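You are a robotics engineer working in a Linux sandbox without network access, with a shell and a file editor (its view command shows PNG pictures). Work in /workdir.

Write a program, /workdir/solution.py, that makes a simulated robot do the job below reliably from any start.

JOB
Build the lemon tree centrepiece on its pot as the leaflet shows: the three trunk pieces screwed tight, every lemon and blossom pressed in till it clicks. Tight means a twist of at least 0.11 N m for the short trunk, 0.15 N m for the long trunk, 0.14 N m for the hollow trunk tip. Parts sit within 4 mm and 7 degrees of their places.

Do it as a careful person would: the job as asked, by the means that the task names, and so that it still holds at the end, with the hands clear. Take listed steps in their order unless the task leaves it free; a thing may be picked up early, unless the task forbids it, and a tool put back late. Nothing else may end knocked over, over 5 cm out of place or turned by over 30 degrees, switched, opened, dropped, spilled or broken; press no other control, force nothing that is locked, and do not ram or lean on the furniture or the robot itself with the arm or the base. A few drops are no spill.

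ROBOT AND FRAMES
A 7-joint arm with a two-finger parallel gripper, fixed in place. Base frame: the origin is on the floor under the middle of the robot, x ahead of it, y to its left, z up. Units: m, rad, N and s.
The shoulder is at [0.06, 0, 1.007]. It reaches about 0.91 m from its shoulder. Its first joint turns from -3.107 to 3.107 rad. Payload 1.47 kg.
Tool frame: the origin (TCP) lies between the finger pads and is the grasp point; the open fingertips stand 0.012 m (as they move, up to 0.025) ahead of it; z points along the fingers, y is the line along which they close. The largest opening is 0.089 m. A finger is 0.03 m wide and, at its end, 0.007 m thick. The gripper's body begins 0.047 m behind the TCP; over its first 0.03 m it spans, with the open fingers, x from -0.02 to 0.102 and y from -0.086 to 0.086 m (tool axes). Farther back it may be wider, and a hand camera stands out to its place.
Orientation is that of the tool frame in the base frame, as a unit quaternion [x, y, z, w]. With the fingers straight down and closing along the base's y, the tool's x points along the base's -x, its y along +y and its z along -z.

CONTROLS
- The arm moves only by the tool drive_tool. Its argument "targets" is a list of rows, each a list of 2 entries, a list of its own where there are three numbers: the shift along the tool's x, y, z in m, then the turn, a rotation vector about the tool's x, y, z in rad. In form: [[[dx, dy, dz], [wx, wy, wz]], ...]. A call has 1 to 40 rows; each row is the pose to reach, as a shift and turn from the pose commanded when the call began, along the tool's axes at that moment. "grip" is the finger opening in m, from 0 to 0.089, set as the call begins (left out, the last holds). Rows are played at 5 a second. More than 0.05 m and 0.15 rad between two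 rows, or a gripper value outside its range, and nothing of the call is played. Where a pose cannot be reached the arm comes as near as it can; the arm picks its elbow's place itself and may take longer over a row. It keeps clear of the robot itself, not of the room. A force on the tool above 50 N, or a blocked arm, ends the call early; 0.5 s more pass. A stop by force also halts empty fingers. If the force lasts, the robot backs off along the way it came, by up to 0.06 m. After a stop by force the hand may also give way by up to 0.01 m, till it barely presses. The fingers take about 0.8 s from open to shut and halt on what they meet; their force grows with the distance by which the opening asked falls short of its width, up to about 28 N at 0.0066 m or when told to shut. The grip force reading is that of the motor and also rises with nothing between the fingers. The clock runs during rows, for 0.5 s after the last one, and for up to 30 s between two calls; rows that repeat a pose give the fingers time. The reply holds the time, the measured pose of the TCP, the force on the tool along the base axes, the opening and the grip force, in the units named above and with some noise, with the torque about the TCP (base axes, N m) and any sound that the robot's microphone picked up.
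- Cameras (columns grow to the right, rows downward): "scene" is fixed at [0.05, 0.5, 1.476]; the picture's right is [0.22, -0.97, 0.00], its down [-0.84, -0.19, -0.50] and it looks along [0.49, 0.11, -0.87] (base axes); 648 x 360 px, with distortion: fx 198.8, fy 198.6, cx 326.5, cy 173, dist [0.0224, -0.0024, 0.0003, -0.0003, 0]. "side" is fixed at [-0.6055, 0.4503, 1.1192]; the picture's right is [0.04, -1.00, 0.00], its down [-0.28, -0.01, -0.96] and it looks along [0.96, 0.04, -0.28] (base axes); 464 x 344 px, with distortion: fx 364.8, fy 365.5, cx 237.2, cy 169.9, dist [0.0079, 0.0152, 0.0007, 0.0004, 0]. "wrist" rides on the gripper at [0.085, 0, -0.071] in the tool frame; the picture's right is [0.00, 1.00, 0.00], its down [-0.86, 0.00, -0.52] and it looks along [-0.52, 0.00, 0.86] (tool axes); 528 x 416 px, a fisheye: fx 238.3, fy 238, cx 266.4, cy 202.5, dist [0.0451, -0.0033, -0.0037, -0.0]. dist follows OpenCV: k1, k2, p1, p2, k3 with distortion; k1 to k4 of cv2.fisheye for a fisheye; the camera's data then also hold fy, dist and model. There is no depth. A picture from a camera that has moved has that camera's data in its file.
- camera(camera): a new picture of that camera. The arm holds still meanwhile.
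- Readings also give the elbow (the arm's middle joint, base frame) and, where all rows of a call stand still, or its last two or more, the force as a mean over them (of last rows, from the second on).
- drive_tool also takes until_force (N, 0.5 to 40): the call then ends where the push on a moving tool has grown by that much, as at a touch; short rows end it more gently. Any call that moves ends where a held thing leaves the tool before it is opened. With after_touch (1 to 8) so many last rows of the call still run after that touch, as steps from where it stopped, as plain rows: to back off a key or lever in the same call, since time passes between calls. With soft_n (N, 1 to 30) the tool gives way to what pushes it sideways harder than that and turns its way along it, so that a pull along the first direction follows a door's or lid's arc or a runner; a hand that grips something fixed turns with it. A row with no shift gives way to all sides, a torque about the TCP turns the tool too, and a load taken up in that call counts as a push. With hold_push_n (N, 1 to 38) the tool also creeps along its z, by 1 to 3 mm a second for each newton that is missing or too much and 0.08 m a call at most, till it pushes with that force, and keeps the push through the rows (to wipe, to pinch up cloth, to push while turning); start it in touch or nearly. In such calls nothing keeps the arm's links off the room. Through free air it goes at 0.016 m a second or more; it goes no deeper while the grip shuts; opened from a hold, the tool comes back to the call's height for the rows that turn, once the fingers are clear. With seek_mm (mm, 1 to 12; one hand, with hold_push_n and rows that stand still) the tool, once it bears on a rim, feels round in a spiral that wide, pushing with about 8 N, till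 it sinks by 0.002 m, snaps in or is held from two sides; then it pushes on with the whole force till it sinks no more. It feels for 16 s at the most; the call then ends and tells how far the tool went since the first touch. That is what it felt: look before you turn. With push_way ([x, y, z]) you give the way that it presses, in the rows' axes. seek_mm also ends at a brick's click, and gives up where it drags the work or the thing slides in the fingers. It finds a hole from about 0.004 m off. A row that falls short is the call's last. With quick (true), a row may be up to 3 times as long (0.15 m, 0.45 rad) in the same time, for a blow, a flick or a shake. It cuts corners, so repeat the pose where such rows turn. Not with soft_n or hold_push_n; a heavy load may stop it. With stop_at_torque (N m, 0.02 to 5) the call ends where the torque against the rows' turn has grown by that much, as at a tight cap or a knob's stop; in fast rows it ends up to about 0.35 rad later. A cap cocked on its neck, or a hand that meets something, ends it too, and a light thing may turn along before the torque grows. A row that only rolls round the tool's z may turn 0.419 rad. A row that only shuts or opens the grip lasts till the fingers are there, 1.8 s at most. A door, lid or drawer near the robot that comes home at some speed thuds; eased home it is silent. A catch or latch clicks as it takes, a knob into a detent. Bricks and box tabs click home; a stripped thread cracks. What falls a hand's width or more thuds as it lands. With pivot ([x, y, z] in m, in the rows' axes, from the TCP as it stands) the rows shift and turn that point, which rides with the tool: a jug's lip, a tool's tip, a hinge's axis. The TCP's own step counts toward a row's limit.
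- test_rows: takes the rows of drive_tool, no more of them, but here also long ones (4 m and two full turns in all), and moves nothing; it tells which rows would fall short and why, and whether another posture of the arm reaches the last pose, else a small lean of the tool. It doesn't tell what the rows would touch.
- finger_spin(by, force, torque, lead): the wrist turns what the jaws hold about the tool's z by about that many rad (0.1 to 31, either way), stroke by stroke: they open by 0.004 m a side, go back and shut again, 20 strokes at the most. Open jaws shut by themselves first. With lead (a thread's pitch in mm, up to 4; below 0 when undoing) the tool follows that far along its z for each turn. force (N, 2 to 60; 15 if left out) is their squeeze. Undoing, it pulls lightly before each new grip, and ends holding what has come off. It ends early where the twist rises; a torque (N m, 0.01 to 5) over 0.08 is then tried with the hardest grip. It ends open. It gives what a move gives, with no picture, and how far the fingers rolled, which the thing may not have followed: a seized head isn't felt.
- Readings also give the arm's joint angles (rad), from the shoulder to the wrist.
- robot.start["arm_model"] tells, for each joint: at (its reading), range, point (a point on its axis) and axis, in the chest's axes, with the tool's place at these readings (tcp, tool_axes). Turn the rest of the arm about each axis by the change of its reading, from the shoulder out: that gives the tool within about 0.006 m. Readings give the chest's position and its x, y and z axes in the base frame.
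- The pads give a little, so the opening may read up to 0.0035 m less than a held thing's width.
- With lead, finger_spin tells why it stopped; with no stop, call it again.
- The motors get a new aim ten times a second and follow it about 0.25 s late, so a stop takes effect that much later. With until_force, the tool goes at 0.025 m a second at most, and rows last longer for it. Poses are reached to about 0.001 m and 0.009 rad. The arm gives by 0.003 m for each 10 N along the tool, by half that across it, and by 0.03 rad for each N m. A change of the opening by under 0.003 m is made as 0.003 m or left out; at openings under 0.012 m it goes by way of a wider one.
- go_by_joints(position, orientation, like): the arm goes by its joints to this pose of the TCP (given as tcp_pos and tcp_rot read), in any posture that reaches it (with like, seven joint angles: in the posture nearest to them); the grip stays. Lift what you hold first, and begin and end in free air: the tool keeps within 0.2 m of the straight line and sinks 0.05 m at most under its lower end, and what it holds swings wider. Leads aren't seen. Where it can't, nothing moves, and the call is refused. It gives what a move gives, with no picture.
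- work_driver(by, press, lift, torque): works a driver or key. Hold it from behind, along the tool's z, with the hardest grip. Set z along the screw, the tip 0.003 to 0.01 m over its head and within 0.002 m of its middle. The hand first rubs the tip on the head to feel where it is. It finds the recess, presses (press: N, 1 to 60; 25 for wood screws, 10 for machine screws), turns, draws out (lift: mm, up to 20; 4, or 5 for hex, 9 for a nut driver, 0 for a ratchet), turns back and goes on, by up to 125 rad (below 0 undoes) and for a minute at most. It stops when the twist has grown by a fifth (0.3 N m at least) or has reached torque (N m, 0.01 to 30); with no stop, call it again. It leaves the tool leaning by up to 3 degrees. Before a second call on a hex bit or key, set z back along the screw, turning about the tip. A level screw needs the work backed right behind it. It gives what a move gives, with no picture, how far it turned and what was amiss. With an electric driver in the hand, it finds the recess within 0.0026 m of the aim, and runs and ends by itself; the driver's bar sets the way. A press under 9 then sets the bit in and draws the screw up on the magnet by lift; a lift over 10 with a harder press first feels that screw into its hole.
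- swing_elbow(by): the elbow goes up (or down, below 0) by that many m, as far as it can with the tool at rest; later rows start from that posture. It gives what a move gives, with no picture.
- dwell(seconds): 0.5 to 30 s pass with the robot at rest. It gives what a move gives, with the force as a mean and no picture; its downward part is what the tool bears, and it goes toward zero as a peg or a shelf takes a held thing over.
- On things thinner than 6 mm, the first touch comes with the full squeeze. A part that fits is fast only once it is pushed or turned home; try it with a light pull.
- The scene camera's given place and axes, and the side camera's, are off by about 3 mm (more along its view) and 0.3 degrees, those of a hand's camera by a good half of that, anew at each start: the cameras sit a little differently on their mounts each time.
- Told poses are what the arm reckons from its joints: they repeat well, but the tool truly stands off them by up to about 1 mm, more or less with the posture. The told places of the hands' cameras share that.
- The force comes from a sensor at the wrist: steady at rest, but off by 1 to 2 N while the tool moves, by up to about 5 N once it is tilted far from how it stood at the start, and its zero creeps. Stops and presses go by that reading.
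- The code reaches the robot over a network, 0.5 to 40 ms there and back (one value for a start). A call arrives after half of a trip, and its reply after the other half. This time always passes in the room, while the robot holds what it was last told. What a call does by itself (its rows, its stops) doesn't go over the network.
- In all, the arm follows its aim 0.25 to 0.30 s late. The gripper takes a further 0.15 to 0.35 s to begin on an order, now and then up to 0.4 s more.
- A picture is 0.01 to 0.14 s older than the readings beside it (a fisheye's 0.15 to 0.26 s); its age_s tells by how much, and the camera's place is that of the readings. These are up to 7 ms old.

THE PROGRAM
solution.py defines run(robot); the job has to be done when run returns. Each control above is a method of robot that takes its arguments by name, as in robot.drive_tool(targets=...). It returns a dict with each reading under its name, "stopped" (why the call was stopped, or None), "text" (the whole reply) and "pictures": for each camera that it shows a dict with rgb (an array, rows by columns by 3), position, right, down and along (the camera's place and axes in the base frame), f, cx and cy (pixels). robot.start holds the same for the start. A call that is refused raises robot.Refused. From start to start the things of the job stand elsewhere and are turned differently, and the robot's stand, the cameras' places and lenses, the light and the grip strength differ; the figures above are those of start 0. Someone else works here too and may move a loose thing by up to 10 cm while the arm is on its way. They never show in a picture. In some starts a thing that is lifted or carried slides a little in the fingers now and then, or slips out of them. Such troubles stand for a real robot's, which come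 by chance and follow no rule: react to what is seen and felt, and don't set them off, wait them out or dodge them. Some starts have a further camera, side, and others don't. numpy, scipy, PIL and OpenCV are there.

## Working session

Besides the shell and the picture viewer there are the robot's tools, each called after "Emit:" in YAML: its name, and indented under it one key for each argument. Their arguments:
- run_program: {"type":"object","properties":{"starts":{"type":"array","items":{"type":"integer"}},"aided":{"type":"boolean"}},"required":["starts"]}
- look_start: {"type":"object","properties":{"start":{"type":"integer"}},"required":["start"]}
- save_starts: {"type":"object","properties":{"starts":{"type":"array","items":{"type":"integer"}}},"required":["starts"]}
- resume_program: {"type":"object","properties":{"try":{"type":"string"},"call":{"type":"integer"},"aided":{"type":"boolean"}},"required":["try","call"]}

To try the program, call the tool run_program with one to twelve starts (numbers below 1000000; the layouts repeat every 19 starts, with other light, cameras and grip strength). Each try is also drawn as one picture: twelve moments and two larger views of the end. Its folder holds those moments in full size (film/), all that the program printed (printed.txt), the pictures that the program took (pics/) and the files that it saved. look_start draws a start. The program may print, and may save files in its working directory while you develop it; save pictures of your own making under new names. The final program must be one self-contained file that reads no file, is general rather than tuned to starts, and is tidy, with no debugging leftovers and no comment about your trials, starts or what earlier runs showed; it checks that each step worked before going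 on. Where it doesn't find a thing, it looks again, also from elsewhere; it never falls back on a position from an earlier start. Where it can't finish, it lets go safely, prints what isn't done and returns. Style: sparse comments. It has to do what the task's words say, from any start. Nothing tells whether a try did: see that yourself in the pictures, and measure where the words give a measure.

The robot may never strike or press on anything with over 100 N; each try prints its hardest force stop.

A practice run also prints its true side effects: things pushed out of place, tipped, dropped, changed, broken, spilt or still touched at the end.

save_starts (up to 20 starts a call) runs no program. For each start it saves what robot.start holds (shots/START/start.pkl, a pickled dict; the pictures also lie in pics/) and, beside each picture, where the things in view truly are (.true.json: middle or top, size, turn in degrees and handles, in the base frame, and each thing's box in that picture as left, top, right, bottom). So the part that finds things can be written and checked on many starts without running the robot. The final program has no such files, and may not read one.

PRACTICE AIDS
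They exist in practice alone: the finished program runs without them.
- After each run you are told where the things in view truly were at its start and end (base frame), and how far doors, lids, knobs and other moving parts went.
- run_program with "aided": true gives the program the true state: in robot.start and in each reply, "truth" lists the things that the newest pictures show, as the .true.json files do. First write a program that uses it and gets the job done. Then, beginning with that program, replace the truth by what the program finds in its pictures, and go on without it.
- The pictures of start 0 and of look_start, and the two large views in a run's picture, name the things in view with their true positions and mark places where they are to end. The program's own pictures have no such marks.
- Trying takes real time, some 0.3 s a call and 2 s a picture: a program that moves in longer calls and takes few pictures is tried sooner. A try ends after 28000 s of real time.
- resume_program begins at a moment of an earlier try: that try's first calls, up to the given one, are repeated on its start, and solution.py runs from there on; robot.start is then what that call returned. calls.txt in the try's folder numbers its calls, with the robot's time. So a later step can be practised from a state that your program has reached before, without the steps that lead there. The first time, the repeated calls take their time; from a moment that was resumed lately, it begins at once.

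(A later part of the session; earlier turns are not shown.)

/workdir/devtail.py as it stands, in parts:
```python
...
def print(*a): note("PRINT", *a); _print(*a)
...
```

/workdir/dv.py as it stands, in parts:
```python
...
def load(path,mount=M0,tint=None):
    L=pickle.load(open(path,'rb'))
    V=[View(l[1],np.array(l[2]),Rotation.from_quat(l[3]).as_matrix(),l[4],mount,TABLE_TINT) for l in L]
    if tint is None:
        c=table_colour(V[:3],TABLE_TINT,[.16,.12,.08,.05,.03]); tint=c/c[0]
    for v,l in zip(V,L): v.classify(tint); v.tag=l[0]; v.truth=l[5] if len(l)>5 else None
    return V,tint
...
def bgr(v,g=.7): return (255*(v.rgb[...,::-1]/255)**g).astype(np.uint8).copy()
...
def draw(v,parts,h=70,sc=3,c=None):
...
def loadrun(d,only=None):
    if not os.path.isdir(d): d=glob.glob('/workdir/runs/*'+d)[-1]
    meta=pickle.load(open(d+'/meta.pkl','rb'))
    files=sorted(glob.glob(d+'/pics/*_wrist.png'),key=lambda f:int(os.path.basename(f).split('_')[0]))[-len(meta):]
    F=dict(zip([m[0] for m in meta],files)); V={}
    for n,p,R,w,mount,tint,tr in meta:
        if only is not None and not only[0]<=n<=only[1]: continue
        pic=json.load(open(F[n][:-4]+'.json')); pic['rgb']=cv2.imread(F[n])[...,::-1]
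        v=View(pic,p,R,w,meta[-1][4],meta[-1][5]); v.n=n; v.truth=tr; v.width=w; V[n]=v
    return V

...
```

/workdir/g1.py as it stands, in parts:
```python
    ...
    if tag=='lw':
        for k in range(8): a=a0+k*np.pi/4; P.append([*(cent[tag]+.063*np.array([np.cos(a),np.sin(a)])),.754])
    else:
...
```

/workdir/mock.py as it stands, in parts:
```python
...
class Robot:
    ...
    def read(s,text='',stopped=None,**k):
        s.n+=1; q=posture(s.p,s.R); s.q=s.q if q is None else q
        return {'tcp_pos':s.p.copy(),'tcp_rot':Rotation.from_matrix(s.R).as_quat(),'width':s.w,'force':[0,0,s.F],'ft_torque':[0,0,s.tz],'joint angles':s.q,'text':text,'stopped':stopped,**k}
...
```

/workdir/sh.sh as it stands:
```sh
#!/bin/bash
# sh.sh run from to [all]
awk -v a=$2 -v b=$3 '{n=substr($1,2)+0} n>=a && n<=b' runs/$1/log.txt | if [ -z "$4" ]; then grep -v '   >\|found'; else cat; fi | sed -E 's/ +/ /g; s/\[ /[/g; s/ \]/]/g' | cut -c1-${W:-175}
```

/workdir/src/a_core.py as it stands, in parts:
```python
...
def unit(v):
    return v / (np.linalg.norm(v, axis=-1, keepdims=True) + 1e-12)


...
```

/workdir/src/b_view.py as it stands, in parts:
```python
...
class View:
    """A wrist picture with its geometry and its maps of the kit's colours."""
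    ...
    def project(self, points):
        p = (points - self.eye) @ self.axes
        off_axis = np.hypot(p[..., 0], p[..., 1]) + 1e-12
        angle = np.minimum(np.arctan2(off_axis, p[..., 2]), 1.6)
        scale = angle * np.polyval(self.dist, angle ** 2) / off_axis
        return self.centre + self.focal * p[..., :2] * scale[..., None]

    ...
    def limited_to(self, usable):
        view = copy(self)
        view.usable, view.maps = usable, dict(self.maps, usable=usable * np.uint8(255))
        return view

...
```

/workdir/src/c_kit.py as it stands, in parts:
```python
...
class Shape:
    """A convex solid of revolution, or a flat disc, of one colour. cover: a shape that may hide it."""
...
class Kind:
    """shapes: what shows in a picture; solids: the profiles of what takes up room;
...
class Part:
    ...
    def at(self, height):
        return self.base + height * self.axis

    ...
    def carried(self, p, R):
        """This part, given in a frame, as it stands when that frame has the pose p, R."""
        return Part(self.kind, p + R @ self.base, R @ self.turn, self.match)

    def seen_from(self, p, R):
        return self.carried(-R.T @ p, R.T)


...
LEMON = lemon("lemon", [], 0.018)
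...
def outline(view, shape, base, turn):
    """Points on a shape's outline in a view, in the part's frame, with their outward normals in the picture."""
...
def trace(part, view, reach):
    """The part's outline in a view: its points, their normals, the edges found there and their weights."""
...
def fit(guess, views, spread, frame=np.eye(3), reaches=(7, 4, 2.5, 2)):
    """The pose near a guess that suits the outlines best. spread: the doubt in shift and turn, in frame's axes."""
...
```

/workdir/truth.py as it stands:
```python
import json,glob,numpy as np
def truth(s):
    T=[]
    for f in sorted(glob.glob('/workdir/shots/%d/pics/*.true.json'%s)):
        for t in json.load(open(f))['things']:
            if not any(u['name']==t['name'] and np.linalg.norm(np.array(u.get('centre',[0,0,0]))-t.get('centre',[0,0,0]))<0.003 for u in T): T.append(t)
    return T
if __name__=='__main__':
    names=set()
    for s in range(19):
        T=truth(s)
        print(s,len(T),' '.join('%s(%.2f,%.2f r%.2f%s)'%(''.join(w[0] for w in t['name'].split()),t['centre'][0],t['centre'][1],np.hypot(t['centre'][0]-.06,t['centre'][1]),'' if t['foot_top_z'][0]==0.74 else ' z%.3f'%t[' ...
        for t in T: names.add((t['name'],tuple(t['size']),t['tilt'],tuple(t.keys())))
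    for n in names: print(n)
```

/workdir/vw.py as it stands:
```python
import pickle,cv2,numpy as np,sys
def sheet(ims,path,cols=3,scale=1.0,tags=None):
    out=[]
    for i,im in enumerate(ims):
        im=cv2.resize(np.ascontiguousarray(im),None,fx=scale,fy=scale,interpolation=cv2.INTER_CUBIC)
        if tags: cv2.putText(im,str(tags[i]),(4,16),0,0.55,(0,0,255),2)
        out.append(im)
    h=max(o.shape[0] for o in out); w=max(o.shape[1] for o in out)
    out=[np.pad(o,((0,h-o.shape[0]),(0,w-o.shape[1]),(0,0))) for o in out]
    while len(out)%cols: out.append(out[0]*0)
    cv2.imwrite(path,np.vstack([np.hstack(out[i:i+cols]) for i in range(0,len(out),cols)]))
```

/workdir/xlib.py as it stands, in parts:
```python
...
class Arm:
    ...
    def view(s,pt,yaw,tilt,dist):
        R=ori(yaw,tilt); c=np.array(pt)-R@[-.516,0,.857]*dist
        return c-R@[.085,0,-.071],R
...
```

```bash
cd /workdir && python3 st.py 024_start52 | fold -w 220; ./sh.sh 024_start52 380 640
```

```text
start52 slid | #263 short trunk  p1 [-0.3 -0.1 5.8] tw7:0.30 tw3:0.32 | #343 large wreath  p1 [0.5 0.1 0.3] | #400 long trunk  p1 [0. -0.2 5.3] tw12:0.21 tw1:0.31 | #484 lemon t-1.57 slid p1 [0.4 -0.5 0.8] F18 c1 | #542 
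lemon  slid #675!lemon does not go in p16 p24 [-2. 2. 3.1] F22 c1 | #874 lemon  p1 [1.1 0.2 0.1] F21 c1 | #929 lemon  #1071!lemon does not go in p16 #1258!lemon does not go in p28 slid | #1390 lemon t0.90 p8 [0.7 -0.7 0.
9] F19 c1 | #1497 blossom t1.57 #1517!there is no free way #1519!there is no free way #1521!there is no free way #1523!there is no free way #1525!there is no free way #1527!there is no free way #1527!SKIPPED blossom ther
e is no free | #1528 blossom t0.30 #1529!there is no free way #1530!table cannot be overlooked #1530!table cannot be overlooked #1530!table cannot be overlooked #1530!table cannot be overlooked #1530!table cannot be over
looked #1530!SKIPPED blossom table cannot be  | #1530 blossom t0.30 #1531!there is no free way #1531!table cannot be overlooked #1531!table cannot be overlooked #1531!table cannot be overlooked #1531!table cannot be over
looked #1531!table cannot be overlooked #1531!SKIPPED blossom table cannot be  | #1531 blossom t0.30 #1532!there is no free way #1532!table cannot be overlooked #1532!table cannot be overlooked #1532!table cannot be over
looked #1532!table cannot be overlooked #1532!table cannot be overlooked #1532!SKIPPED blossom table cannot be  | #1532 small wreath  #1533!there is no free way #1533!table cannot be overlooked #1533!table cannot be over
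looked #1533!table cannot be overlooked #1533!table cannot be overlooked #1533!table cannot be overlooked #1533!Stopped: table cannot be overloo #1535!Stopped: there is no free way #1535!Not done: lemon, lemon, lemon, b
#380 peck 0 [0.1 -0. -4.7] [0.45 0.05 0.15]
#384 down [0.5 0.1 0.3] 4.91
#400 measure large wreath [0.6 -0. 0.7] [-0.1 0.2 -1.7] 0.75 [0.5148 0.209 0.842] | true-me [-0.8 0.9 -0.] tilt 0/0.2
#400 plan long trunk [0.4632 -0.1111 0.7396] score 1.53 tilt -0.00 entry 0.016
#400 detours ()
#405 measure long trunk [-0.3 -0.4 -0.4] [0. 0. 0.] 0.76 [0.4628 -0.1115 0.7392] | true-me [1.2 0.5 0.8] tilt 0/0.0
#405 measure long trunk [-0.3 -0.4 -0.4] [0. 0. 0.] 0.76 [0.4628 -0.1115 0.7392] | true-me [1.2 0.5 0.8] tilt 0/0.0
#409 measure long trunk [-0. -0. -1.2] [0. 0. 0.] 0.78 [0.4628 -0.1116 0.738] | true-me [1.2 0.6 2.] tilt 0/0.0
#409 measure long trunk [-0.4 -0.4 -1.7] [0. 0. 0.] 0.78 [0.4627 -0.1115 0.7379] | true-me [1.3 0.5 2.1] tilt 0/0.0
#415 measure long trunk [0.1 -0.2 1.6] [0. 0. 0.] 0.70 [0.4628 -0.1117 0.7395] | true-me [1.2 0.7 0.5] tilt 0/0.0
#415 measure long trunk [-0.2 -0.6 -0.1] [0. 0. 0.] 0.74 [0.4629 -0.1117 0.7395] | true-me [1.1 0.7 0.5] tilt 0/0.0
#423 held True [-0.3 -0.4 -0.2] [-1.1 2.9 0.] 0.44 | true-me [0.5 1.2 0.3] tilt 0/0.2
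#423 held False [-1.1 -0.5 0.4] [-0.8 6.9 0.] 0.45 | true-me [1.5 0.9 0.9] tilt 0/0.4
#427 held True [-0.2 0. -0.] [1. 1.2 -0.2] 0.43 | true-me [0.3 0.9 -0.2] tilt 0/0.3
#427 held False [-1.2 -0. 1.3] [1. 11.2 -0.] 0.46 | true-me [1.7 1.6 1.1] tilt 0/0.7
#427 measure large wreath [-0.6 -0.2 -0.1] [0.1 -0.1 1.] 0.82 [0.5142 0.2088 0.8419] | true-me [-0.1 1.1 0.1] tilt 0/0.2
#431 held True [-0.1 -0. 0.] [0.7 0.3 -0.1] 0.48 | true-me [0. 1.5 0.3] tilt 0/0.1
#431 held False [-0.9 -0.1 1.2] [-0.1 10.5 0.1] 0.47 | true-me [1.2 2.1 1.5] tilt 0/0.6
#431 measure large wreath [0.1 -0.2 -0.2] [0.2 0.1 -0.5] 0.80 [0.5143 0.2087 0.8417] | true-me [-0.3 1.3 0.3] tilt 0/0.1
#439 peck 0 [-0.4 -0.2 -4.5] [-0.07 -0.01 0.1]
#444 down [0. -0.2 5.3] 6.11
#465 twists [0.13 0.13 0.12 0.14 0.15 0.15 0.14 0.18 0.18 0.16 0.18 0.21]
#469 twists [0.31]
#484 measure large wreath [0.3 0.2 0.1] [0.2 -0. -14.7] 0.88 [0.5146 0.2089 0.8418] | true-me [-0.6 1.1 0.2] tilt 0/0.1
#484 measure long trunk [-0.6 0.2 -0.7] [-0.3 0.2 0.] 0.60 [0.514 0.209 0.871] | true-me [0. 0.9 1.] tilt 0/0.0
#484 plan lemon [0.2696 0.2672 0.7638] score -0.77 tilt -1.57 entry 0.013
#484 detours ()
#490 measure lemon [0. -0.4 -0.1] [3.5 -9.4 -2.4] 0.77 [0.2696 0.2668 0.7637] | true-me [-1.6 -0.1 -0.2] tilt 91/90.8
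#490 measure lemon [0. -0.4 -0.1] [3.5 -9.4 -2.4] 0.77 [0.2696 0.2668 0.7637] | true-me [-1.6 -0.1 -0.2] tilt 91/90.8
#495 measure lemon [-0.9 -0.3 -0.6] [-12.7 13.1 3.4] 0.69 [0.2687 0.2665 0.7631] | true-me [-0.6 0.1 1.1] tilt 91/91.9
#495 measure lemon [-0.1 -0.3 -0.1] [4.5 -5.2 -4.3] 0.68 [0.2695 0.2669 0.7637] | true-me [-1.6 -0.2 -0.1] tilt 91/90.9
#501 measure lemon [-0.2 0.1 0.6] [-17.3 20.3 -8.1] 0.67 [0.2693 0.267 0.7643] | true-me [-1.5 -0.1 0.3] tilt 91/92.5
#501 measure lemon [-0.2 -0.2 0.5] [-8.2 15.7 -8.] 0.68 [0.2694 0.2669 0.7643] | true-me [-1.5 -0.1 0.2] tilt 91/92.3
#509 held True [-0.3 0.1 -0.2] [-0. 3.3 4.2] 0.50 | true-me [-0.2 0.4 0.9] tilt 91/92.1
#509 held False [-0.7 0.2 0.4] [0. 11.1 2.5] 0.48 | true-me [0.1 0.7 1.2] tilt 91/91.7
#514 held False [0. -0. -0.] [-0. 0.5 -0.1] 0.11 | true-me [2.3 -3.7 0.3] tilt 2/0.1
#514 held True [0.7 0.1 -4.4] [0. 12.2 0.5] 0.53 | true-me [-0.5 0.2 -0.4] tilt 2/0.7
#514 measure large wreath [0.3 0.3 0.] [-0. 0. 5.5] 0.43 [0.5143 0.2094 0.8418] | true-me [-0.3 0.6 0.2] tilt 0/0.1
#520 held True [0. 0. -0.] [0. 0.1 -0.7] 0.50 | true-me [-0.1 0.1 -1.4] tilt 1/0.2
#520 held False [0.1 0.1 -0.7] [0. -14.2 -0.9] 0.52 | true-me [-0.2 0.2 -1.4] tilt 1/0.9
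#520 measure large wreath [-0.3 0.3 0.5] [0.1 0.1 -9.4] 0.71 [0.5139 0.2097 0.8423] | true-me [0.1 0.3 -0.3] tilt 0/0.1
#528 peck 0 [0.2 -0.3 -5.2] [-0.12 0.07 0.16]
#533 down [0.4 -0.5 0.8] 5.0
#537 pressed [0.8 -0.1 -0.5] [-1.44 -1.26 17.6] 1
#542 plan lemon [0.439 0.5245 0.7464] score 1.37 tilt -0.00 entry 0.013
#542 detours ()
#548 measure lemon [-0.5 -0.1 0.7] [0. 0. 0.] 0.78 [0.4385 0.5244 0.7471] | true-me [-0.5 0.6 -1.1] tilt 0/0.0
#548 measure lemon [-0.5 -0.1 0.7] [0. 0. 0.] 0.78 [0.4385 0.5244 0.7471] | true-me [-0.5 0.6 -1.1] tilt 0/0.0
#553 measure lemon [-0.3 0.6 -0.7] [0. 0. 0.] 0.74 [0.4382 0.5251 0.7464] | true-me [-0.2 -0.1 -0.4] tilt 0/0.0
#553 measure lemon [-0.4 0. -0.7] [0. 0. 0.] 0.76 [0.4386 0.5245 0.7457] | true-me [-0.6 0.5 0.3] tilt 0/0.0
#557 measure lemon [0.1 0. -0.3] [0. 0. 0.] 0.59 [0.4387 0.5246 0.7454] | true-me [-0.7 0.4 0.6] tilt 0/0.0
#557 measure lemon [-0.3 0. -1.] [0. 0. 0.] 0.70 [0.4387 0.5245 0.7454] | true-me [-0.7 0.5 0.6] tilt 0/0.0
#562 held True [0. 0.2 -0.1] [1.3 -0.3 -0.1] 0.49 | true-me [-1.7 0.8 0.2] tilt 1/0.1
#562 held False [-0.9 0.3 0.4] [0.6 -20. 0.1] 0.52 | true-me [-1.8 0.8 0.6] tilt 1/1.1
#568 held False [0. 0.1 -0.1] [0.2 -0.5 0.] 0.51 | true-me [-0.5 1.5 1.] tilt 3/0.0
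#568 held True [1. 0. -1.1] [-1.1 8.4 -0.1] 0.61 | true-me [-0.6 0.9 -0.] tilt 3/0.5
#568 measure large wreath [0.9 -0.8 -0.4] [-0. 0. 5.8] 0.74 [0.5148 0.2089 0.8419] | true-me [-0.8 1.1 0.1] tilt 0/0.1
#573 held True [0. 0.1 0.] [0.2 0.1 -0.1] 0.59 | true-me [-0.8 0.7 -0.4] tilt 3/0.3
#573 held False [0.4 0.1 0.] [-0.3 9.3 -0.1] 0.59 | true-me [-0.8 0.7 -0.4] tilt 3/0.8
#573 measure large wreath [-0.1 -0.1 -0.] [0. -0.1 -0.4] 0.74 [0.5147 0.2088 0.8418] | true-me [-0.7 1.2 0.2] tilt 0/0.1
#580 peck 0 [-0.3 0.2 -0.1] [0.72 0.56 2.75]
#585 peck 1 [0.9 -0. 0.2] [-0.03 0.11 1.78]
#592 peck 2 [0.6 0.7 -0.] [-0.81 -0.39 2.84]
#596 peck 3 [0.3 0.5 -0.1] [-0.18 0.05 1.95]
#603 peck 4 [1.4 -0.5 0.1] [-0.94 -0.49 3.58]
#610 peck 5 [0.5 0.4 -0.1] [-0.46 0.01 3.44]
#617 peck 6 [-0.2 -0.3 -0.] [-0.1 0. 2.6]
#622 peck 7 [0.3 1. -0.] [-0.64 -0.28 2.9]
#626 peck 8 [-0. 1.3 -0.1] [-0.23 -0.05 2.41]
#633 peck 9 [-0.3 0.8 -0.3] [-1.01 -0.56 3.62]
#640 peck 10 [-1.5 0.4 -0.6] [-0.62 0.05 1.94]
```

```bash
cd /workdir && cat > /tmp/a.py <<'E'
from dv import *
m=pickle.load(open('runs/024_start52/meta.pkl','rb'))
for n,p,R,w,mount,tint,tr in m:
    if n in (557,562,568,573):
        t=min([t for t in tr if 'lemon' in t['name']],key=lambda t:np.linalg.norm(p-t['centre']))
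        print(n,t, R.T@(t['centre']-p))
E
python3 -c "exec(open('/tmp/a.py').read())"; grep -h "held True" runs/024*/log.txt | awk '{print}' | wc -l; ./sh.sh 024_start52 555 575 all
```

```text
557 {'name': 'lemon pick', 'centre': [0.438, 0.525, 0.783], 'size': [0.047, 0.047, 0.074], 'yaw': -89.0, 'tilt': 0, 'foot_top_z': [0.746, 0.82]} [ 0.0008 -0.0003  0.0122]
562 {'name': 'lemon pick', 'centre': [0.437, 0.525, 0.818], 'size': [0.047, 0.047, 0.074], 'yaw': -89.0, 'tilt': 1, 'foot_top_z': [0.781, 0.855]} [ 0.0019 -0.      0.0115]
568 {'name': 'lemon pick', 'centre': [0.514, 0.25, 0.936], 'size': [0.047, 0.047, 0.074], 'yaw': -173.0, 'tilt': 3, 'foot_top_z': [0.897, 0.975]} [ 0.0013 -0.0008  0.0106]
573 {'name': 'lemon pick', 'centre': [0.525, 0.272, 0.91], 'size': [0.047, 0.047, 0.074], 'yaw': -173.0, 'tilt': 3, 'foot_top_z': [0.872, 0.949]} [ 0.001  -0.0008  0.011 ]
432
#555 > drive 6 t991 [438.8 524.9 795.2] M [0.2 -0.4 -0.1] Tz -0.01 w 0.0628 
#557 measure lemon [0.1 0. -0.3] [0. 0. 0.] 0.59 [0.4387 0.5246 0.7454] | true-me [-0.7 0.4 0.6] tilt 0/0.0
#557 measure lemon [-0.3 0. -1.] [0. 0. 0.] 0.70 [0.4387 0.5245 0.7454] | true-me [-0.7 0.5 0.6] tilt 0/0.0
#558 > drive 6 t994 [438.8 524.6 794.1] M [0.3 -0.5 0.] Tz -0.01 w 0.0628 
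#559 > drive 0.0 t996 [438.9 524.6 794.3] M [0.3 -0.5 0.1] Tz 0.0 w 0.0472 
#560 > drive t997 [439.1 523.8 829.4] F [-0.3 -0.9 -0.3] Tz -0.02 w 0.0472 
#562 held True [0. 0.2 -0.1] [1.3 -0.3 -0.1] 0.49 | true-me [-1.7 0.8 0.2] tilt 1/0.1
#562 held False [-0.9 0.3 0.4] [0.6 -20. 0.1] 0.52 | true-me [-1.8 0.8 0.6] tilt 1/1.1
#563 > drive t999 [440.1 524.1 856.8] F [0.4 -0.6 -0.2] Tz -0.01 w 0.0472 
#564 > drive t1003 [513.4 248.5 987.8] F [0.1 -0.2 -0.2] Tz -0.01 w 0.0472 
#565 > go_by t1004 [514.7 248.5 988.6] F [0.3 -0.4 -0.2] Tz -0.01 w 0.0472 
#566 > drive t1005 [514.1 248.4 946.4] F [0.2 -0.2 -0.2] Tz 0.0 w 0.0472 
#568 held False [0. 0.1 -0.1] [0.2 -0.5 0.] 0.51 | true-me [-0.5 1.5 1.] tilt 3/0.0
#568 held True [1. 0. -1.1] [-1.1 8.4 -0.1] 0.61 | true-me [-0.6 0.9 -0.] tilt 3/0.5
#568 measure large wreath [0.9 -0.8 -0.4] [-0. 0. 5.8] 0.74 [0.5148 0.2089 0.8419] | true-me [-0.8 1.1 0.1] tilt 0/0.1
#569 > drive t1008 [514.1 248.5 985.5] F [0.3 -0.4 -0.3] Tz -0.01 w 0.0472 
#570 > drive t1009 [525.3 270.7 921.1] F [0.1 -0.2 0.1] Tz 0.0 w 0.0472 
#571 > go_by t1010 [525.3 270.8 920.9] F [0.2 -0.3 0.] Tz 0.0 w 0.0472 
#573 held True [0. 0.1 0.] [0.2 0.1 -0.1] 0.59 | true-me [-0.8 0.7 -0.4] tilt 3/0.3
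#573 held False [0.4 0.1 0.] [-0.3 9.3 -0.1] 0.59 | true-me [-0.8 0.7 -0.4] tilt 3/0.8
#573 measure large wreath [-0.1 -0.1 -0.] [0. -0.1 -0.4] 0.74 [0.5147 0.2088 0.8418] | true-me [-0.7 1.2 0.2] tilt 0/0.1
#574 > drive 6 t1013 [525.3 269.4 908.] M [0.4 -0.3 -0.3] Tz 0.0 w 0.0472 
#575 > drive 6 t1014 [525.3 269.4 908.] M [0.3 -0.3 -0.2] Tz -0.01 w 0.0472 
```

```bash
cd /workdir && cat > /tmp/a.py <<'E'
import re,glob,pickle,numpy as np
np.set_printoptions(precision=1,suppress=True)
for d in sorted(glob.glob('runs/021*')+glob.glob('runs/022*')+glob.glob('runs/024*')):
    try: M={m[0]:m for m in pickle.load(open(d+'/meta.pkl','rb'))}
    except Exception as e: print(d,e); continue
    kind=None; tl=[]; pecks=0; last=None; out=[]
    for l in open(d+'/log.txt'):
        n,_,l=l.partition(' ')
        if l.startswith('plan'):
            m=re.match(r'plan (.*?) \[(.*?)\].*tilt (\S+) entry (\S+)',l)
            if not m: continue
            if tl and kind in('lemon','blossom'): out.append('%s%s t%s %s p%d X'%(kind[0],n0,gt,''.join(tl),pecks))
            kind=m.group(1); gt=m.group(3); tl=[]; pecks=0; n0=n
        elif l.startswith('held True'):
            m=re.search(r'tilt (\d+)/',l); tl.append((m.group(1) if m else '?')+','); last=int(n[1:])
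        elif l.startswith('peck'): pecks+=1
        elif l.startswith('down') and kind in('lemon','blossom'):
            o=np.array(l[6:l.index(']')].split(),float); R=M[last][2]
            out.append('%s%s t%s %s p%d %s'%(kind[0],n0,gt,''.join(tl),pecks,(o*[1,1,0]@R)[:2])); tl=[]
    print(d[5:],' | '.join(out).replace('t-0.00 ','').replace('t0.00 ',''))
E
python3 /tmp/a.py
```

```text
021_start38 l#267 0,2,2, p1 [ 0.9 -0.3] | l#324 0,0,0, p1 [0.2 0.3] | l#382 0,0,0, p1 [ 0.5 -0.2] | l#433 0,0,0, p2 [ 0.4 -0.3] | b#495 t0.30 0,1,1, p0 X | b#541 t0.30 0,0,0, p1 [0.1 0.1]
021_start39 l#272 0,0,0, p1 [ 0.4 -0.6] | l#327 0,0,0, p1 [0.6 0.3] | l#431 0,0,1, p1 [0.4 0. ]
021_start41 l#301 t0.15 0,0,0, p1 [0.3 0.3] | l#362 0,0,0, p1 [0.8 0.3] | l#417 1,1,1, p1 [0.2 0.2] | l#479 0,1,1, p3 [ 0.8 -1. ] | b#584 t0.30 0,0,0, p7 [1.9 0.1] | b#714 t0.30 1,0,0, p3 [0.3 0.6]
021_start42 l#281 0,0,0, p5 [ 0.4 -0. ] | l#367 0,0,0, p1 [0.5 0.4] | l#426 1,1,1, p2 [0.2 0.4] | l#487 0, p0 X
021_start43 l#269 1,1,1, p1 [0.6 0.6] | l#321 1,1,1, p2 [ 0.  -0.3] | l#389 0,0,0, p1 [ 0.6 -0.2] | l#450 1,1,1,1, p6 [ 1.3 -0.4]
021_start44 l#263 1,1,1, p1 [0.8 0.6] | l#326 1,1,1, p1 [0.5 0.7] | l#377 0,0,0, p1 [ 0.2 -0.7] | l#434 0,0,0, p1 [0.3 0.1] | b#492 t0.30 0,0,0, p1 [0.5 0.2]
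022_start39 
024_start51 l#306 0,0,0, p1 [0.6 0.5] | l#367 0,0,0, p1 [0.6 0.3] | l#426 1,1,1, p2 [ 1.  -0.6] | l#490 0,0,0, p2 [0.3 0.1] | b#555 t0.30 0,0,0, p5 [ 0.6 -0.8] | b#639 t0.30 1,2,2, p2 [0.6 0.5] | b#704 t0.30 0,2,2, p1 [ 0.6 -0.3] | b#764 t0.30 1,1,1, p3 [-0.5  0. ]
024_start52 b#75 t-0.15 0, p0 X | l#104 0, p0 X | b#133 0, p0 X | l#484 t-1.57 91,2,1, p1 [0. 0.] | l#542 1,3,3,4,4, p40 [ 1.  -2.7] | l#874 1,1,1, p1 [-0.1 -1.1] | l#929 0,5,5,5,5,6,6, p44 X | l#1390 t0.90 105,3,2, p8 [-0.6  0.2] | b#1497 t1.57 75, p0 X
024_start53 l#305 t0.15 1,1,1, p1 [ 0.9 -0.1] | l#364 0,1,1, p1 [ 0.4 -0.8] | l#428 1,1,1, p2 [ 0.5 -0.5] | l#491 1,0,1, p1 [-0.1 -0.5] | b#551 t-0.30 0,1,1, p2 [0.  1.4] | b#618 t0.30 1,1,1, p3 [-0.6  0.4] | b#690 t0.30 0,0,0, p1 [-1.1  0.1] | b#748 t-0.30 1,2,2, p1 [0.4 0.8] | l#989 0,0,0, p1 [0.4 0.2] | l#1108 t-0.90 90,1,1,0,0,0, p44 X | l#1491 t-1.20 82,1,1, p0 X | l#1571 0,0,1, p3 [1.2 0.5]
024_start54 l#94 0, p0 X | l#399 t0.15 0,0,4, p8 [-1.7 -0.5] | l#503 0,0,0, p3 [0.8 0.3] | l#575 0,0,0, p1 [-0.4 -0.4] | l#636 0,0,0, p1 [0.1 0.3] | b#694 t0.30 0,1,2, p2 [-0.4 -0.3] | b#756 t0.30 1,0,1, p1 [-0.7 -0.3] | b#813 t0.30 0,0,1, p1 [0.2 0.2] | b#871 t0.30 0,2,2, p3 [-1.   0.1] | l#1131 t-0.75 0,2,6, p0 X | l#1242 t1.20 81,4,4, p1 [ 0.  -0.4] | l#1296 t-0.52 0,0,0, p7 [1.6 0.2]
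024_start55 b#75 t-0.30 0, p0 X | l#101 1, p0 X | b#129 0, p0 X | l#487 0,0,0, p1 [0.6 0.3] | l#538 0,1,1, p3 [0.6 0.6] | l#609 1,1,1, p2 [ 0.4 -0.1] | l#677 0,1,1, p4 [ 0.4 -0.9] | b#753 t0.75 75,4,5, p1 [-0.8 -0.1] | b#810 t1.35 75,5,5,4,4, p18 [-0.1  1.8] | b#992 t0.30 0,1,1, p3 [-0.7 -0.2] | b#1063 t0.30 0,2,2, p1 [0.  0.4] | l#1349 0,3,3,3,3, p35 [ 1.2 -2.4] | l#1648 0,0,0, p3 [1.  0.6] | l#1716 t1.20 84,83,83, p0 X | l#1807 t1.20 85,3,4,4, p1 [-0.2  0.5]
024_start56 l#75 0,0,0, p0 X | l#337 0,1,1, p1 [0.2 0.4] | l#401 0,1,1, p1 [0.6 0.3] | l#456 0,0,0, p2 [ 0.8 -0.5] | l#520 1,1,1, p1 [ 0.  -0.1] | b#579 t0.30 0,1,1, p2 [-0.3 -0.1] | b#644 t0.30 0,0,0, p1 [-0.4 -0.3] | b#707 t0.30 0,1,1, p16 [-2.2 -0.1] | b#868 t0.30 0,1,1, p6 [-1.4 -0.1] | l#1234 1,1,1, p1 [1.3 0.1] | l#1356 t-1.20 92,1,1, p1 [-0.3  0.4] | l#1411 0,0,1, p1 [ 0.4 -0.1]
024_start61 l#76 0,0,0, p0 X | b#113 0,0,0, p0 X | l#388 0,0,0, p1 [ 0.6 -0.1] | l#446 0,0,0, p1 [0.3 0.5] | l#510 0,0,0, p1 [-0.2 -0.4] | l#570 0,0,0, p1 [-0.3 -0.2] | b#627 t0.30 0,0,0, p2 [-0.  -0.1] | b#687 t0.30 1,1,1, p1 [-0.7 -0.6] | b#743 t0.30 0,0,0, p2 [0.4 0.2] | b#809 t0.30 0,0,0, p2 [-0.1 -0.3] | l#1116 t-1.57 92,0,0, p1 [0.  0.4] | l#1167 t-0.15 0,0,0, p2 [1.5 0.4] | l#1231 t-0.15 0,0,0, p1 [ 0.6 -1. ]
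024_start62 b#76 0, p0 X | l#104 0, p0 X | l#215 t-0.15 0,0,0, p0 X | l#527 t-1.20 91,1,1, p2 [-0.1  0.4] | l#592 1,1,1, p1 [0.4 0.5] | l#651 0,0,0, p1 [-0.1 -0.3] | l#704 0,0,0, p2 [ 0.5 -0.2] | b#768 t-1.57 75,6,6,6,2, p0 X | b#871 t0.30 0,0,0, p8 [ 1.4 -0.4] | b#973 t-0.30 0,1,1, p2 [0.6 0.3] | b#1037 t0.30 0,2,2, p1 [0.1 0.3] | l#1613 0,2,2, p1 [0.2 0.4] | l#1675 0,1,1, p6 [ 1.2 -0.3] | l#1766 0,0,0, p2 [ 0.5 -0.8]
```

```bash
cd /workdir && cat > /tmp/a.py <<'E'
from dv import *
ims=[]
for run,ns in (('024_start52',(562,568,573)),('024_start52',(949,955,960)),('024_start55',(1369,1375,1380))):
    V=loadrun(run,(ns[0]-8,ns[-1]+8))
    vs=[v for v in V.values() if v.width<.05][:3]
    for v in vs:
        c=v.project(v.tcp+v.tool@[0,0,.008]).astype(int)
        im=cv2.resize(bgr(v)[c[1]-85:c[1]+85,c[0]-85:c[0]+85],None,fx=2.6,fy=2.6,interpolation=cv2.INTER_CUBIC)
        cv2.putText(im,str(v.n),(5,20),0,.7,(0,0,255),2); ims.append(im)
cv2.imwrite('v/a.png',np.vstack([np.hstack(ims[i:i+3]) for i in (0,3,6)]))
E
python3 -c "exec(open('/tmp/a.py').read())"
```

```text
(no output)
```

View /workdir/v/a.png

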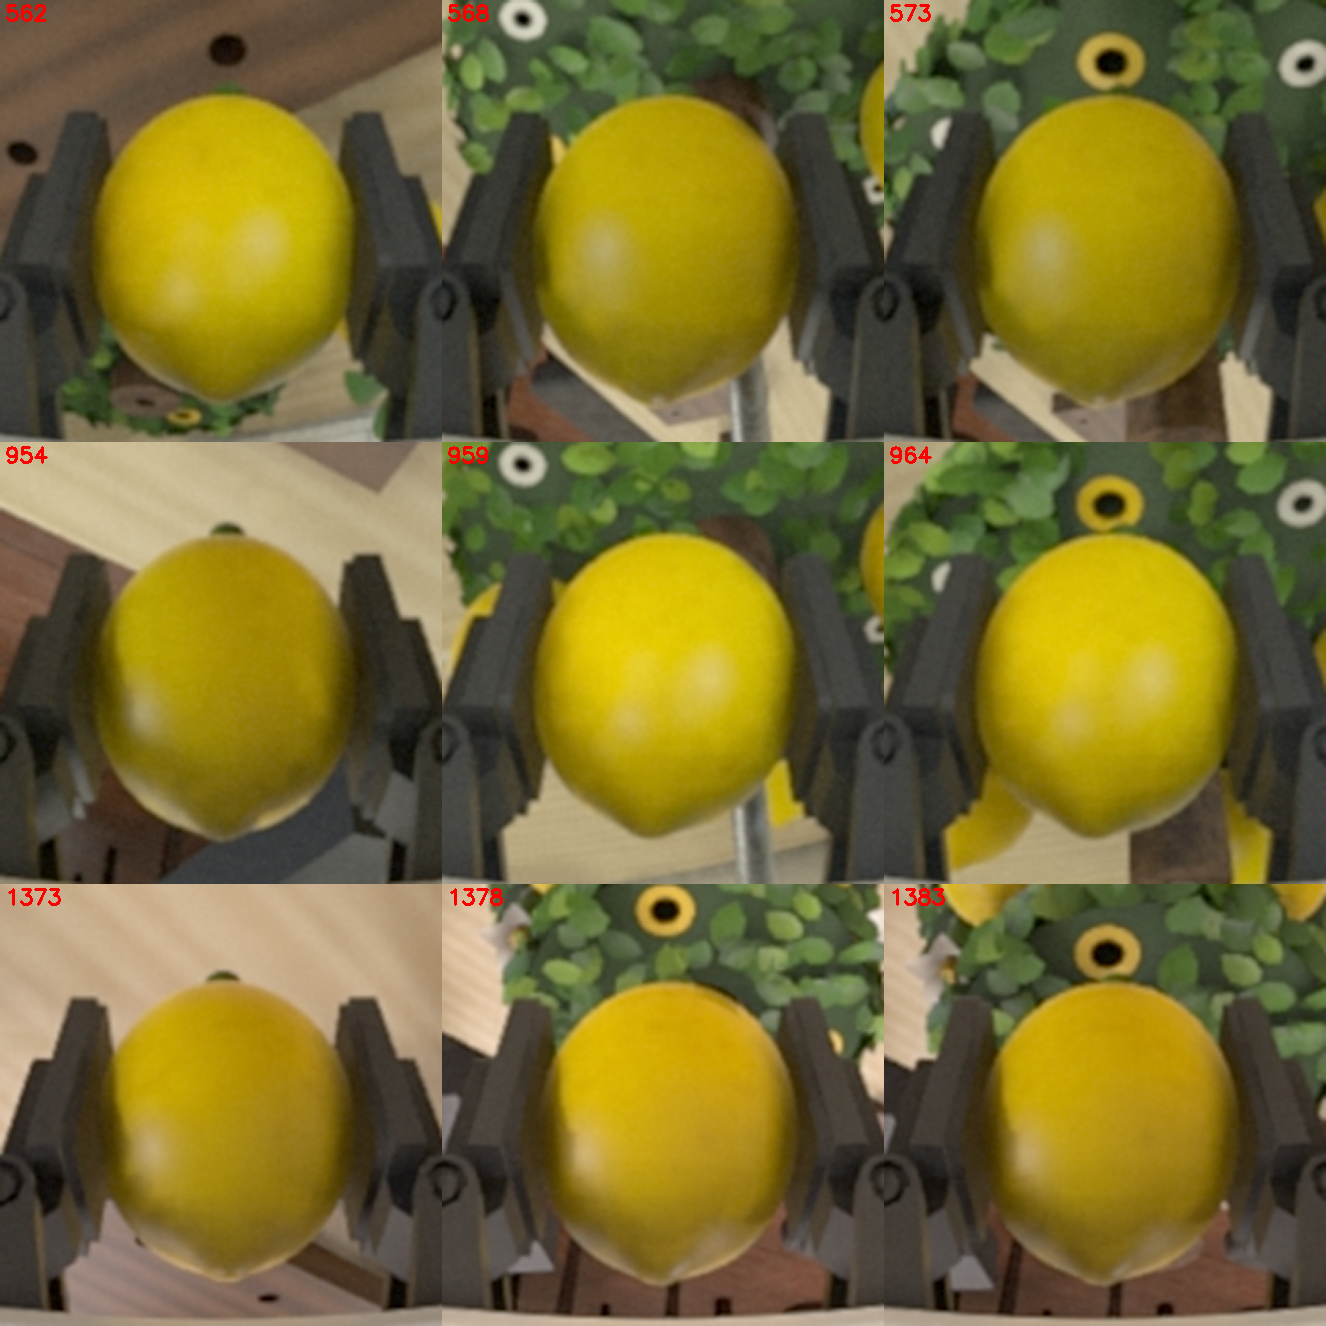

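```bash
cd /workdir && cat > mkheld.py <<'E'
"""Collects the in-hand looks of all runs: (kind, run, n0, tilt, held at pick, [(view...)], offset found by pecking)."""
from dv import *
import re,sys
out=[]
for d in sorted(sum((glob.glob('runs/'+a+'*') for a in sys.argv[1:]),[])):
    meta=pickle.load(open(d+'/meta.pkl','rb')); M={m[0]:m for m in meta}
    files=sorted(glob.glob(d+'/pics/*_wrist.png'),key=lambda f:int(os.path.basename(f).split('_')[0]))[-len(meta):]
    F=dict(zip([m[0] for m in meta],files)); cur=None
    for l in open(d+'/log.txt'):
        n,_,l=l.partition(' ')
        if not n.startswith('#'): continue
        n=int(n[1:])
        if l.startswith('plan'):
            m=re.match(r'plan (.*?) \[(.*?)\].*tilt (\S+) entry (\S+)',l)
            if not m: continue
            cur=dict(kind=m.group(1),run=d,n0=n,tilt=float(m.group(3)),looks=[],pecks=0,foot=None); out.append(cur)
        elif cur is None: continue
        elif l.startswith('measure') and not cur['looks']:
            cur['base']=np.array(l.split('[')[3].split(']')[0].split(),float); cur['lastR']=M[n][2]; cur['ptilt']=l.split('/')[-1].strip()
        elif l.startswith('  > drive 0.0') and not cur['looks']:
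            cur['grip']=np.array(l.split('[')[1].split(']')[0].split(),float)/1e3
        elif l.startswith('held True'):
            cur['looks'].append((n,F[n],M[n][1],M[n][2],M[n][3],meta[-1][4],meta[-1][5],M[n][6]))
        elif l.startswith('measure') and cur['looks'] and cur['foot'] is None: cur['bearer']=l
        elif l.startswith('peck'): cur['pecks']+=1
        elif l.startswith('  > drive') and cur['foot'] is None and cur['pecks']: cur['p']=np.array(l.split('[')[1].split(']')[0].split(),float)/1e3
        elif l.startswith('down') and cur['foot'] is None: cur['foot']=np.array(l[6:l.index(']')].split(),float)/1e3
out=[c for c in out if c['looks']]
pickle.dump(out,open('/tmp/held.pkl','wb')); print(len(out))
E
python3 mkheld.py 021 024
cat > hv.py <<'E'
from dv import *
H=pickle.load(open('/tmp/held.pkl','rb'))
def mk(l):
    n,f,p,R,w,mount,tint,tr=l
    pic=json.load(open(f[:-4]+'.json')); pic['rgb']=cv2.imread(f)[...,::-1]
    v=View(pic,p,R,w,mount,tint); v.n=n; v.truth=tr; v.width=w; return v
def ttilt(l,name):
    T=[t for t in (l[7] or []) if name in t['name']]
    if not T: return None
    t=min(T,key=lambda t:np.linalg.norm(l[2]-t['centre'])); return t if np.linalg.norm(l[2]-t['centre'])<.05 else None
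mm=lambda v:np.round(np.asarray(v)*1e3,1)
E
cat > /tmp/a.py <<'E'
from hv import *
D=[]
for c in H:
    if c['kind']!='lemon' or c['ptilt']!='0.0': continue
    held=Part(LEMON,c['base']).seen_from(c['grip'],c['lastR'])
    for l in c['looks'][:2]:
        t=ttilt(l,'lemon')
        if t is None or t['tilt']>0: continue
        v=mk(l); v=v.limited_to(v.round_fingers)
        f=fit(held.carried(v.tcp,v.tool),[v],[.0005,.0005,.001,0,0,0],v.tool,reaches=(4,3,3))
        P,N,E,W=trace(f,v,4); k=len(outline(v,LEMON.shapes[0],f.base,f.turn)[0])
        X=f.base+P@f.turn.T; r=((E-v.project(X))*N).sum(1)*np.linalg.norm(X-v.eye,axis=1)/238
        ok=(W>.5)&((np.hypot(*P[:,:2].T)>.0044)|(P[:,2]>.03))
        D.append(np.c_[P[ok,2],r[ok],np.hypot(*P[ok,:2].T),np.full(ok.sum(),c['tilt'])])
D=np.concatenate(D); pickle.dump(D,open('/tmp/D.pkl','wb'))
for h in np.arange(.014,.075,.002):
    s=D[(D[:,0]>=h)&(D[:,0]<h+.002)]
    if len(s): print('%.3f n%4d r %.1f  res %.2f  iqr %.2f'%(h,len(s),1e3*s[:,2].mean(),1e3*np.median(s[:,1]),1e3*np.subtract(*np.quantile(s[:,1],[.75,.25]))))
E
python3 -c "exec(open('/tmp/a.py').read())"
```

```text
188
0.022 n  43 r 16.1  res 0.04  iqr 0.23
0.024 n1240 r 18.2  res 0.00  iqr 0.25
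0.026 n 118 r 19.4  res 0.00  iqr 0.17
0.028 n 747 r 20.1  res -0.01  iqr 0.22
0.030 n 144 r 21.2  res 0.01  iqr 0.17
0.032 n 664 r 21.6  res 0.00  iqr 0.22
0.034 n 498 r 22.5  res 0.10  iqr 0.25
0.036 n 172 r 22.8  res 0.13  iqr 0.21
0.038 n 391 r 23.2  res 0.05  iqr 0.22
0.040 n 227 r 23.3  res 0.00  iqr 0.21
0.042 n 382 r 23.5  res -0.03  iqr 0.26
0.044 n 381 r 23.5  res -0.12  iqr 0.39
0.046 n 200 r 23.3  res -0.40  iqr 1.30
0.048 n 381 r 23.2  res -0.45  iqr 1.56
0.050 n 100 r 22.8  res -0.56  iqr 1.65
0.052 n 273 r 22.5  res -0.08  iqr 1.03
0.054 n 169 r 21.7  res 0.00  iqr 0.38
0.056 n 156 r 21.1  res 0.04  iqr 0.40
0.058 n 389 r 20.1  res 0.07  iqr 0.37
0.060 n 209 r 19.2  res 0.06  iqr 0.32
0.062 n 501 r 18.1  res 0.11  iqr 0.22
0.064 n 510 r 16.2  res 0.00  iqr 0.64
0.066 n 206 r 14.6  res -0.23  iqr 0.60
0.068 n 525 r 13.1  res -0.44  iqr 0.73
0.070 n 990 r 10.6  res -0.04  iqr 1.06
```

```bash
cd /workdir && cat > /tmp/a.py <<'E'
from hv import *
S=[]
for c in H:
    if c['kind']!='lemon' or c['ptilt']!='0.0': continue
    held=Part(LEMON,c['base']).seen_from(c['grip'],c['lastR'])
    for l in c['looks'][:2]:
        t=ttilt(l,'lemon')
        if t is None or t['tilt']>0: continue
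        v=mk(l); v=v.limited_to(v.round_fingers)
        f=fit(held.carried(v.tcp,v.tool),[v],[.0005,.0005,.001,0,0,0],v.tool,reaches=(4,3,3))
        S.append((v,f,c['tilt'],held))
print(len(S))
# each edge pixel gives a ray; show its closest approach in the (r,h) half plane as tangent point
import matplotlib; matplotlib.use('Agg')
E
python3 -c "import matplotlib" ; cat > /tmp/a.py <<'E'
from hv import *
S=[]
for c in H:
    if c['kind']!='lemon' or c['ptilt']!='0.0': continue
    held=Part(LEMON,c['base']).seen_from(c['grip'],c['lastR'])
    for l in c['looks'][:2]:
        t=ttilt(l,'lemon')
        if t is None or t['tilt']>0: continue
        v=mk(l); v=v.limited_to(v.round_fingers)
        f=fit(held.carried(v.tcp,v.tool),[v],[.0005,.0005,.001,0,0,0],v.tool,reaches=(4,3,3))
        if len(S)<40 or abs(c['tilt'])>.1: S.append((v,f,c['tilt'],held))
print(len(S))
hs=np.array([.0154,.017,.019,.022,.025,.029,.034,.039,.044,.049,.054,.058,.062,.065,.068,.070,.072,.074])
old=np.array(LEMON.shapes[0].profile); r=np.interp(hs,old[:,1],old[:,0]); r[-1]=.002
for it in range(6):
    K=Kind('l',[Shape('yellow',list(zip(r,hs)))],LEMON.solids); A=[];b=[]
    for i,(v,f,t,held) in enumerate(S):
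        g=fit(Part(K,f.base,f.turn),[v],[.0003,.0003,.0003,.01,.01,0],v.tool,reaches=(3,2))
        P,N,E,W=trace(g,v,3); X=g.base+P@g.turn.T
        res=((E-v.project(X))*N).sum(1); rad=unit(P*[1,1,0])@g.turn.T
        d=((v.project(X+1e-4*rad)-v.project(X))*N).sum(1)/1e-4
        w=W/(1+(res/.5)**2)
        A.append(np.stack([np.interp(P[:,2],hs,e) for e in np.eye(len(hs))],1)*(d*w)[:,None]); b.append(res*w)
    A=np.concatenate(A);b=np.concatenate(b)
    dr=np.linalg.solve(A.T@A+1e7*np.eye(len(hs)),A.T@b); r=r+dr
    print(mm(r),b.std())
print(mm(np.interp(hs,old[:,1],old[:,0])))
ims=[]
for v,f,t,held in S[::len(S)//6][:6]:
    g=fit(Part(K,f.base,f.turn),[v],[.0003,.0003,.0003,.01,.01,0],v.tool,reaches=(3,2))
    ims.append(draw(v,[g],75,3,v.project(g.at(.042))))
cv2.imwrite('v/a.png',np.vstack([np.hstack(ims[:3]),np.hstack(ims[3:])]))
E
python3 -c "exec(open('/tmp/a.py').read())"
```

```text
51
[ 4.4  8.9 12.3 15.7 18.  20.3 22.1 23.2 23.5 23.1 22.1 20.8 18.7 16.6 13.6 10.9  6.4  2. ] 0.14878891194824667
[ 4.4  8.9 12.3 15.7 18.  20.3 22.1 23.2 23.5 23.1 22.1 20.8 18.7 16.6 13.5 10.9  6.4  2. ] 0.14846817186718766
[ 4.4  8.9 12.3 15.7 18.  20.3 22.1 23.2 23.5 23.1 22.2 20.8 18.7 16.6 13.5 10.9  6.4  2. ] 0.14817567371187704
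[ 4.4  8.9 12.3 15.7 18.  20.3 22.1 23.3 23.5 23.1 22.2 20.9 18.7 16.6 13.4 10.8  6.4  2. ] 0.14733995365510055
[ 4.4  8.9 12.3 15.7 18.  20.3 22.1 23.3 23.4 23.1 22.2 20.9 18.7 16.7 13.4 10.8  6.4  2. ] 0.14717367083671762
[ 4.4  8.9 12.3 15.7 18.  20.3 22.1 23.3 23.4 23.1 22.2 20.9 18.7 16.7 13.4 10.8  6.5  2. ] 0.14705567965211724
[ 4.4  8.9 12.3 15.7 18.  20.3 22.1 23.1 23.5 23.1 22.1 20.7 18.6 16.5 13.6 10.9  6.4  4.4]Traceback (most recent call last):
  File "<string>", line 1, in <module>
    import matplotlib
ModuleNotFoundError: No module named 'matplotlib'
```

View /workdir/v/a.png

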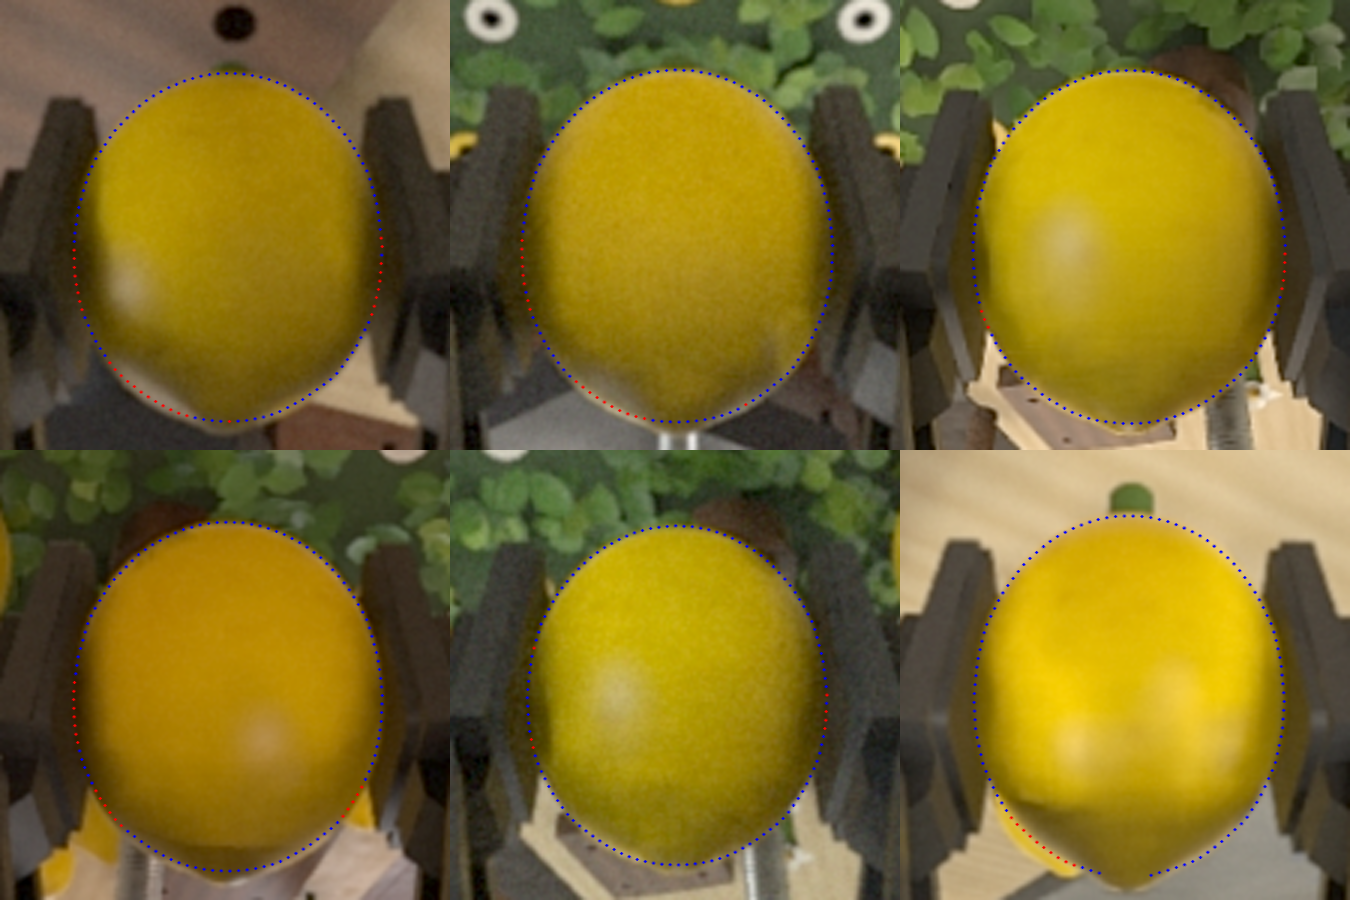

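```bash
cd /workdir && python3 - <<'E'
s=open('/tmp/a.py').read()
s=s.replace(".070,.072,.074])",".070,.072,.074,.076,.078])").replace("r[-1]=.002","r[-6:]=[.0132,.011,.0088,.0066,.0044,.002]").replace("1e7*np.eye","1e5*np.eye").replace("range(6)","range(8)")
open('/tmp/a.py','w').write(s)
E
python3 -c "exec(open('/tmp/a.py').read())"
```

```text
51
[ 4.4  8.9 12.3 15.7 18.  20.3 22.1 23.2 23.5 23.1 22.1 20.7 18.7 16.6 13.2 11.   8.7  5.9  3.7  1.9] 0.1461108590190582
[ 4.4  8.9 12.3 15.7 18.  20.3 22.1 23.2 23.5 23.1 22.2 20.8 18.7 16.6 13.1 11.   8.5  5.1  3.   1.8] 0.14591509079616097
[ 4.4  8.9 12.3 15.6 18.  20.3 22.1 23.2 23.5 23.1 22.2 20.8 18.7 16.6 13.1 11.   8.3  4.5  2.4  1.6] 0.145213370903381
[ 4.4  8.9 12.3 15.6 18.  20.3 22.1 23.3 23.5 23.1 22.2 20.9 18.7 16.6 13.1 10.9  8.1  4.1  1.7  1.3] 0.1448896410357994
[ 4.4  8.9 12.3 15.6 18.  20.3 22.1 23.3 23.5 23.1 22.2 20.9 18.7 16.7 13.1 10.9  7.9  3.8  1.2  0.9] 0.14554086964456658
[ 4.4  8.9 12.3 15.6 18.  20.3 22.1 23.3 23.4 23.1 22.2 20.9 18.7 16.7 13.1 10.9  7.8  3.5  1.1  0.4] 0.1457176050648781
[ 4.4  8.9 12.3 15.6 18.  20.2 22.1 23.3 23.4 23.1 22.2 20.9 18.8 16.7 13.1 10.8  7.8  3.2  1.   0.1] 0.14648284753417434
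[ 4.4  8.9 12.3 15.6 18.  20.2 22.1 23.2 23.4 23.1 22.2 20.9 18.8 16.7 13.1 10.7  7.7  3.1  0.9 -0.3] 0.14650931929378913
[ 4.4  8.9 12.3 15.7 18.  20.3 22.1 23.1 23.5 23.1 22.1 20.7 18.6 16.5 13.6 10.9  6.4  4.4  4.4  4.4]
```

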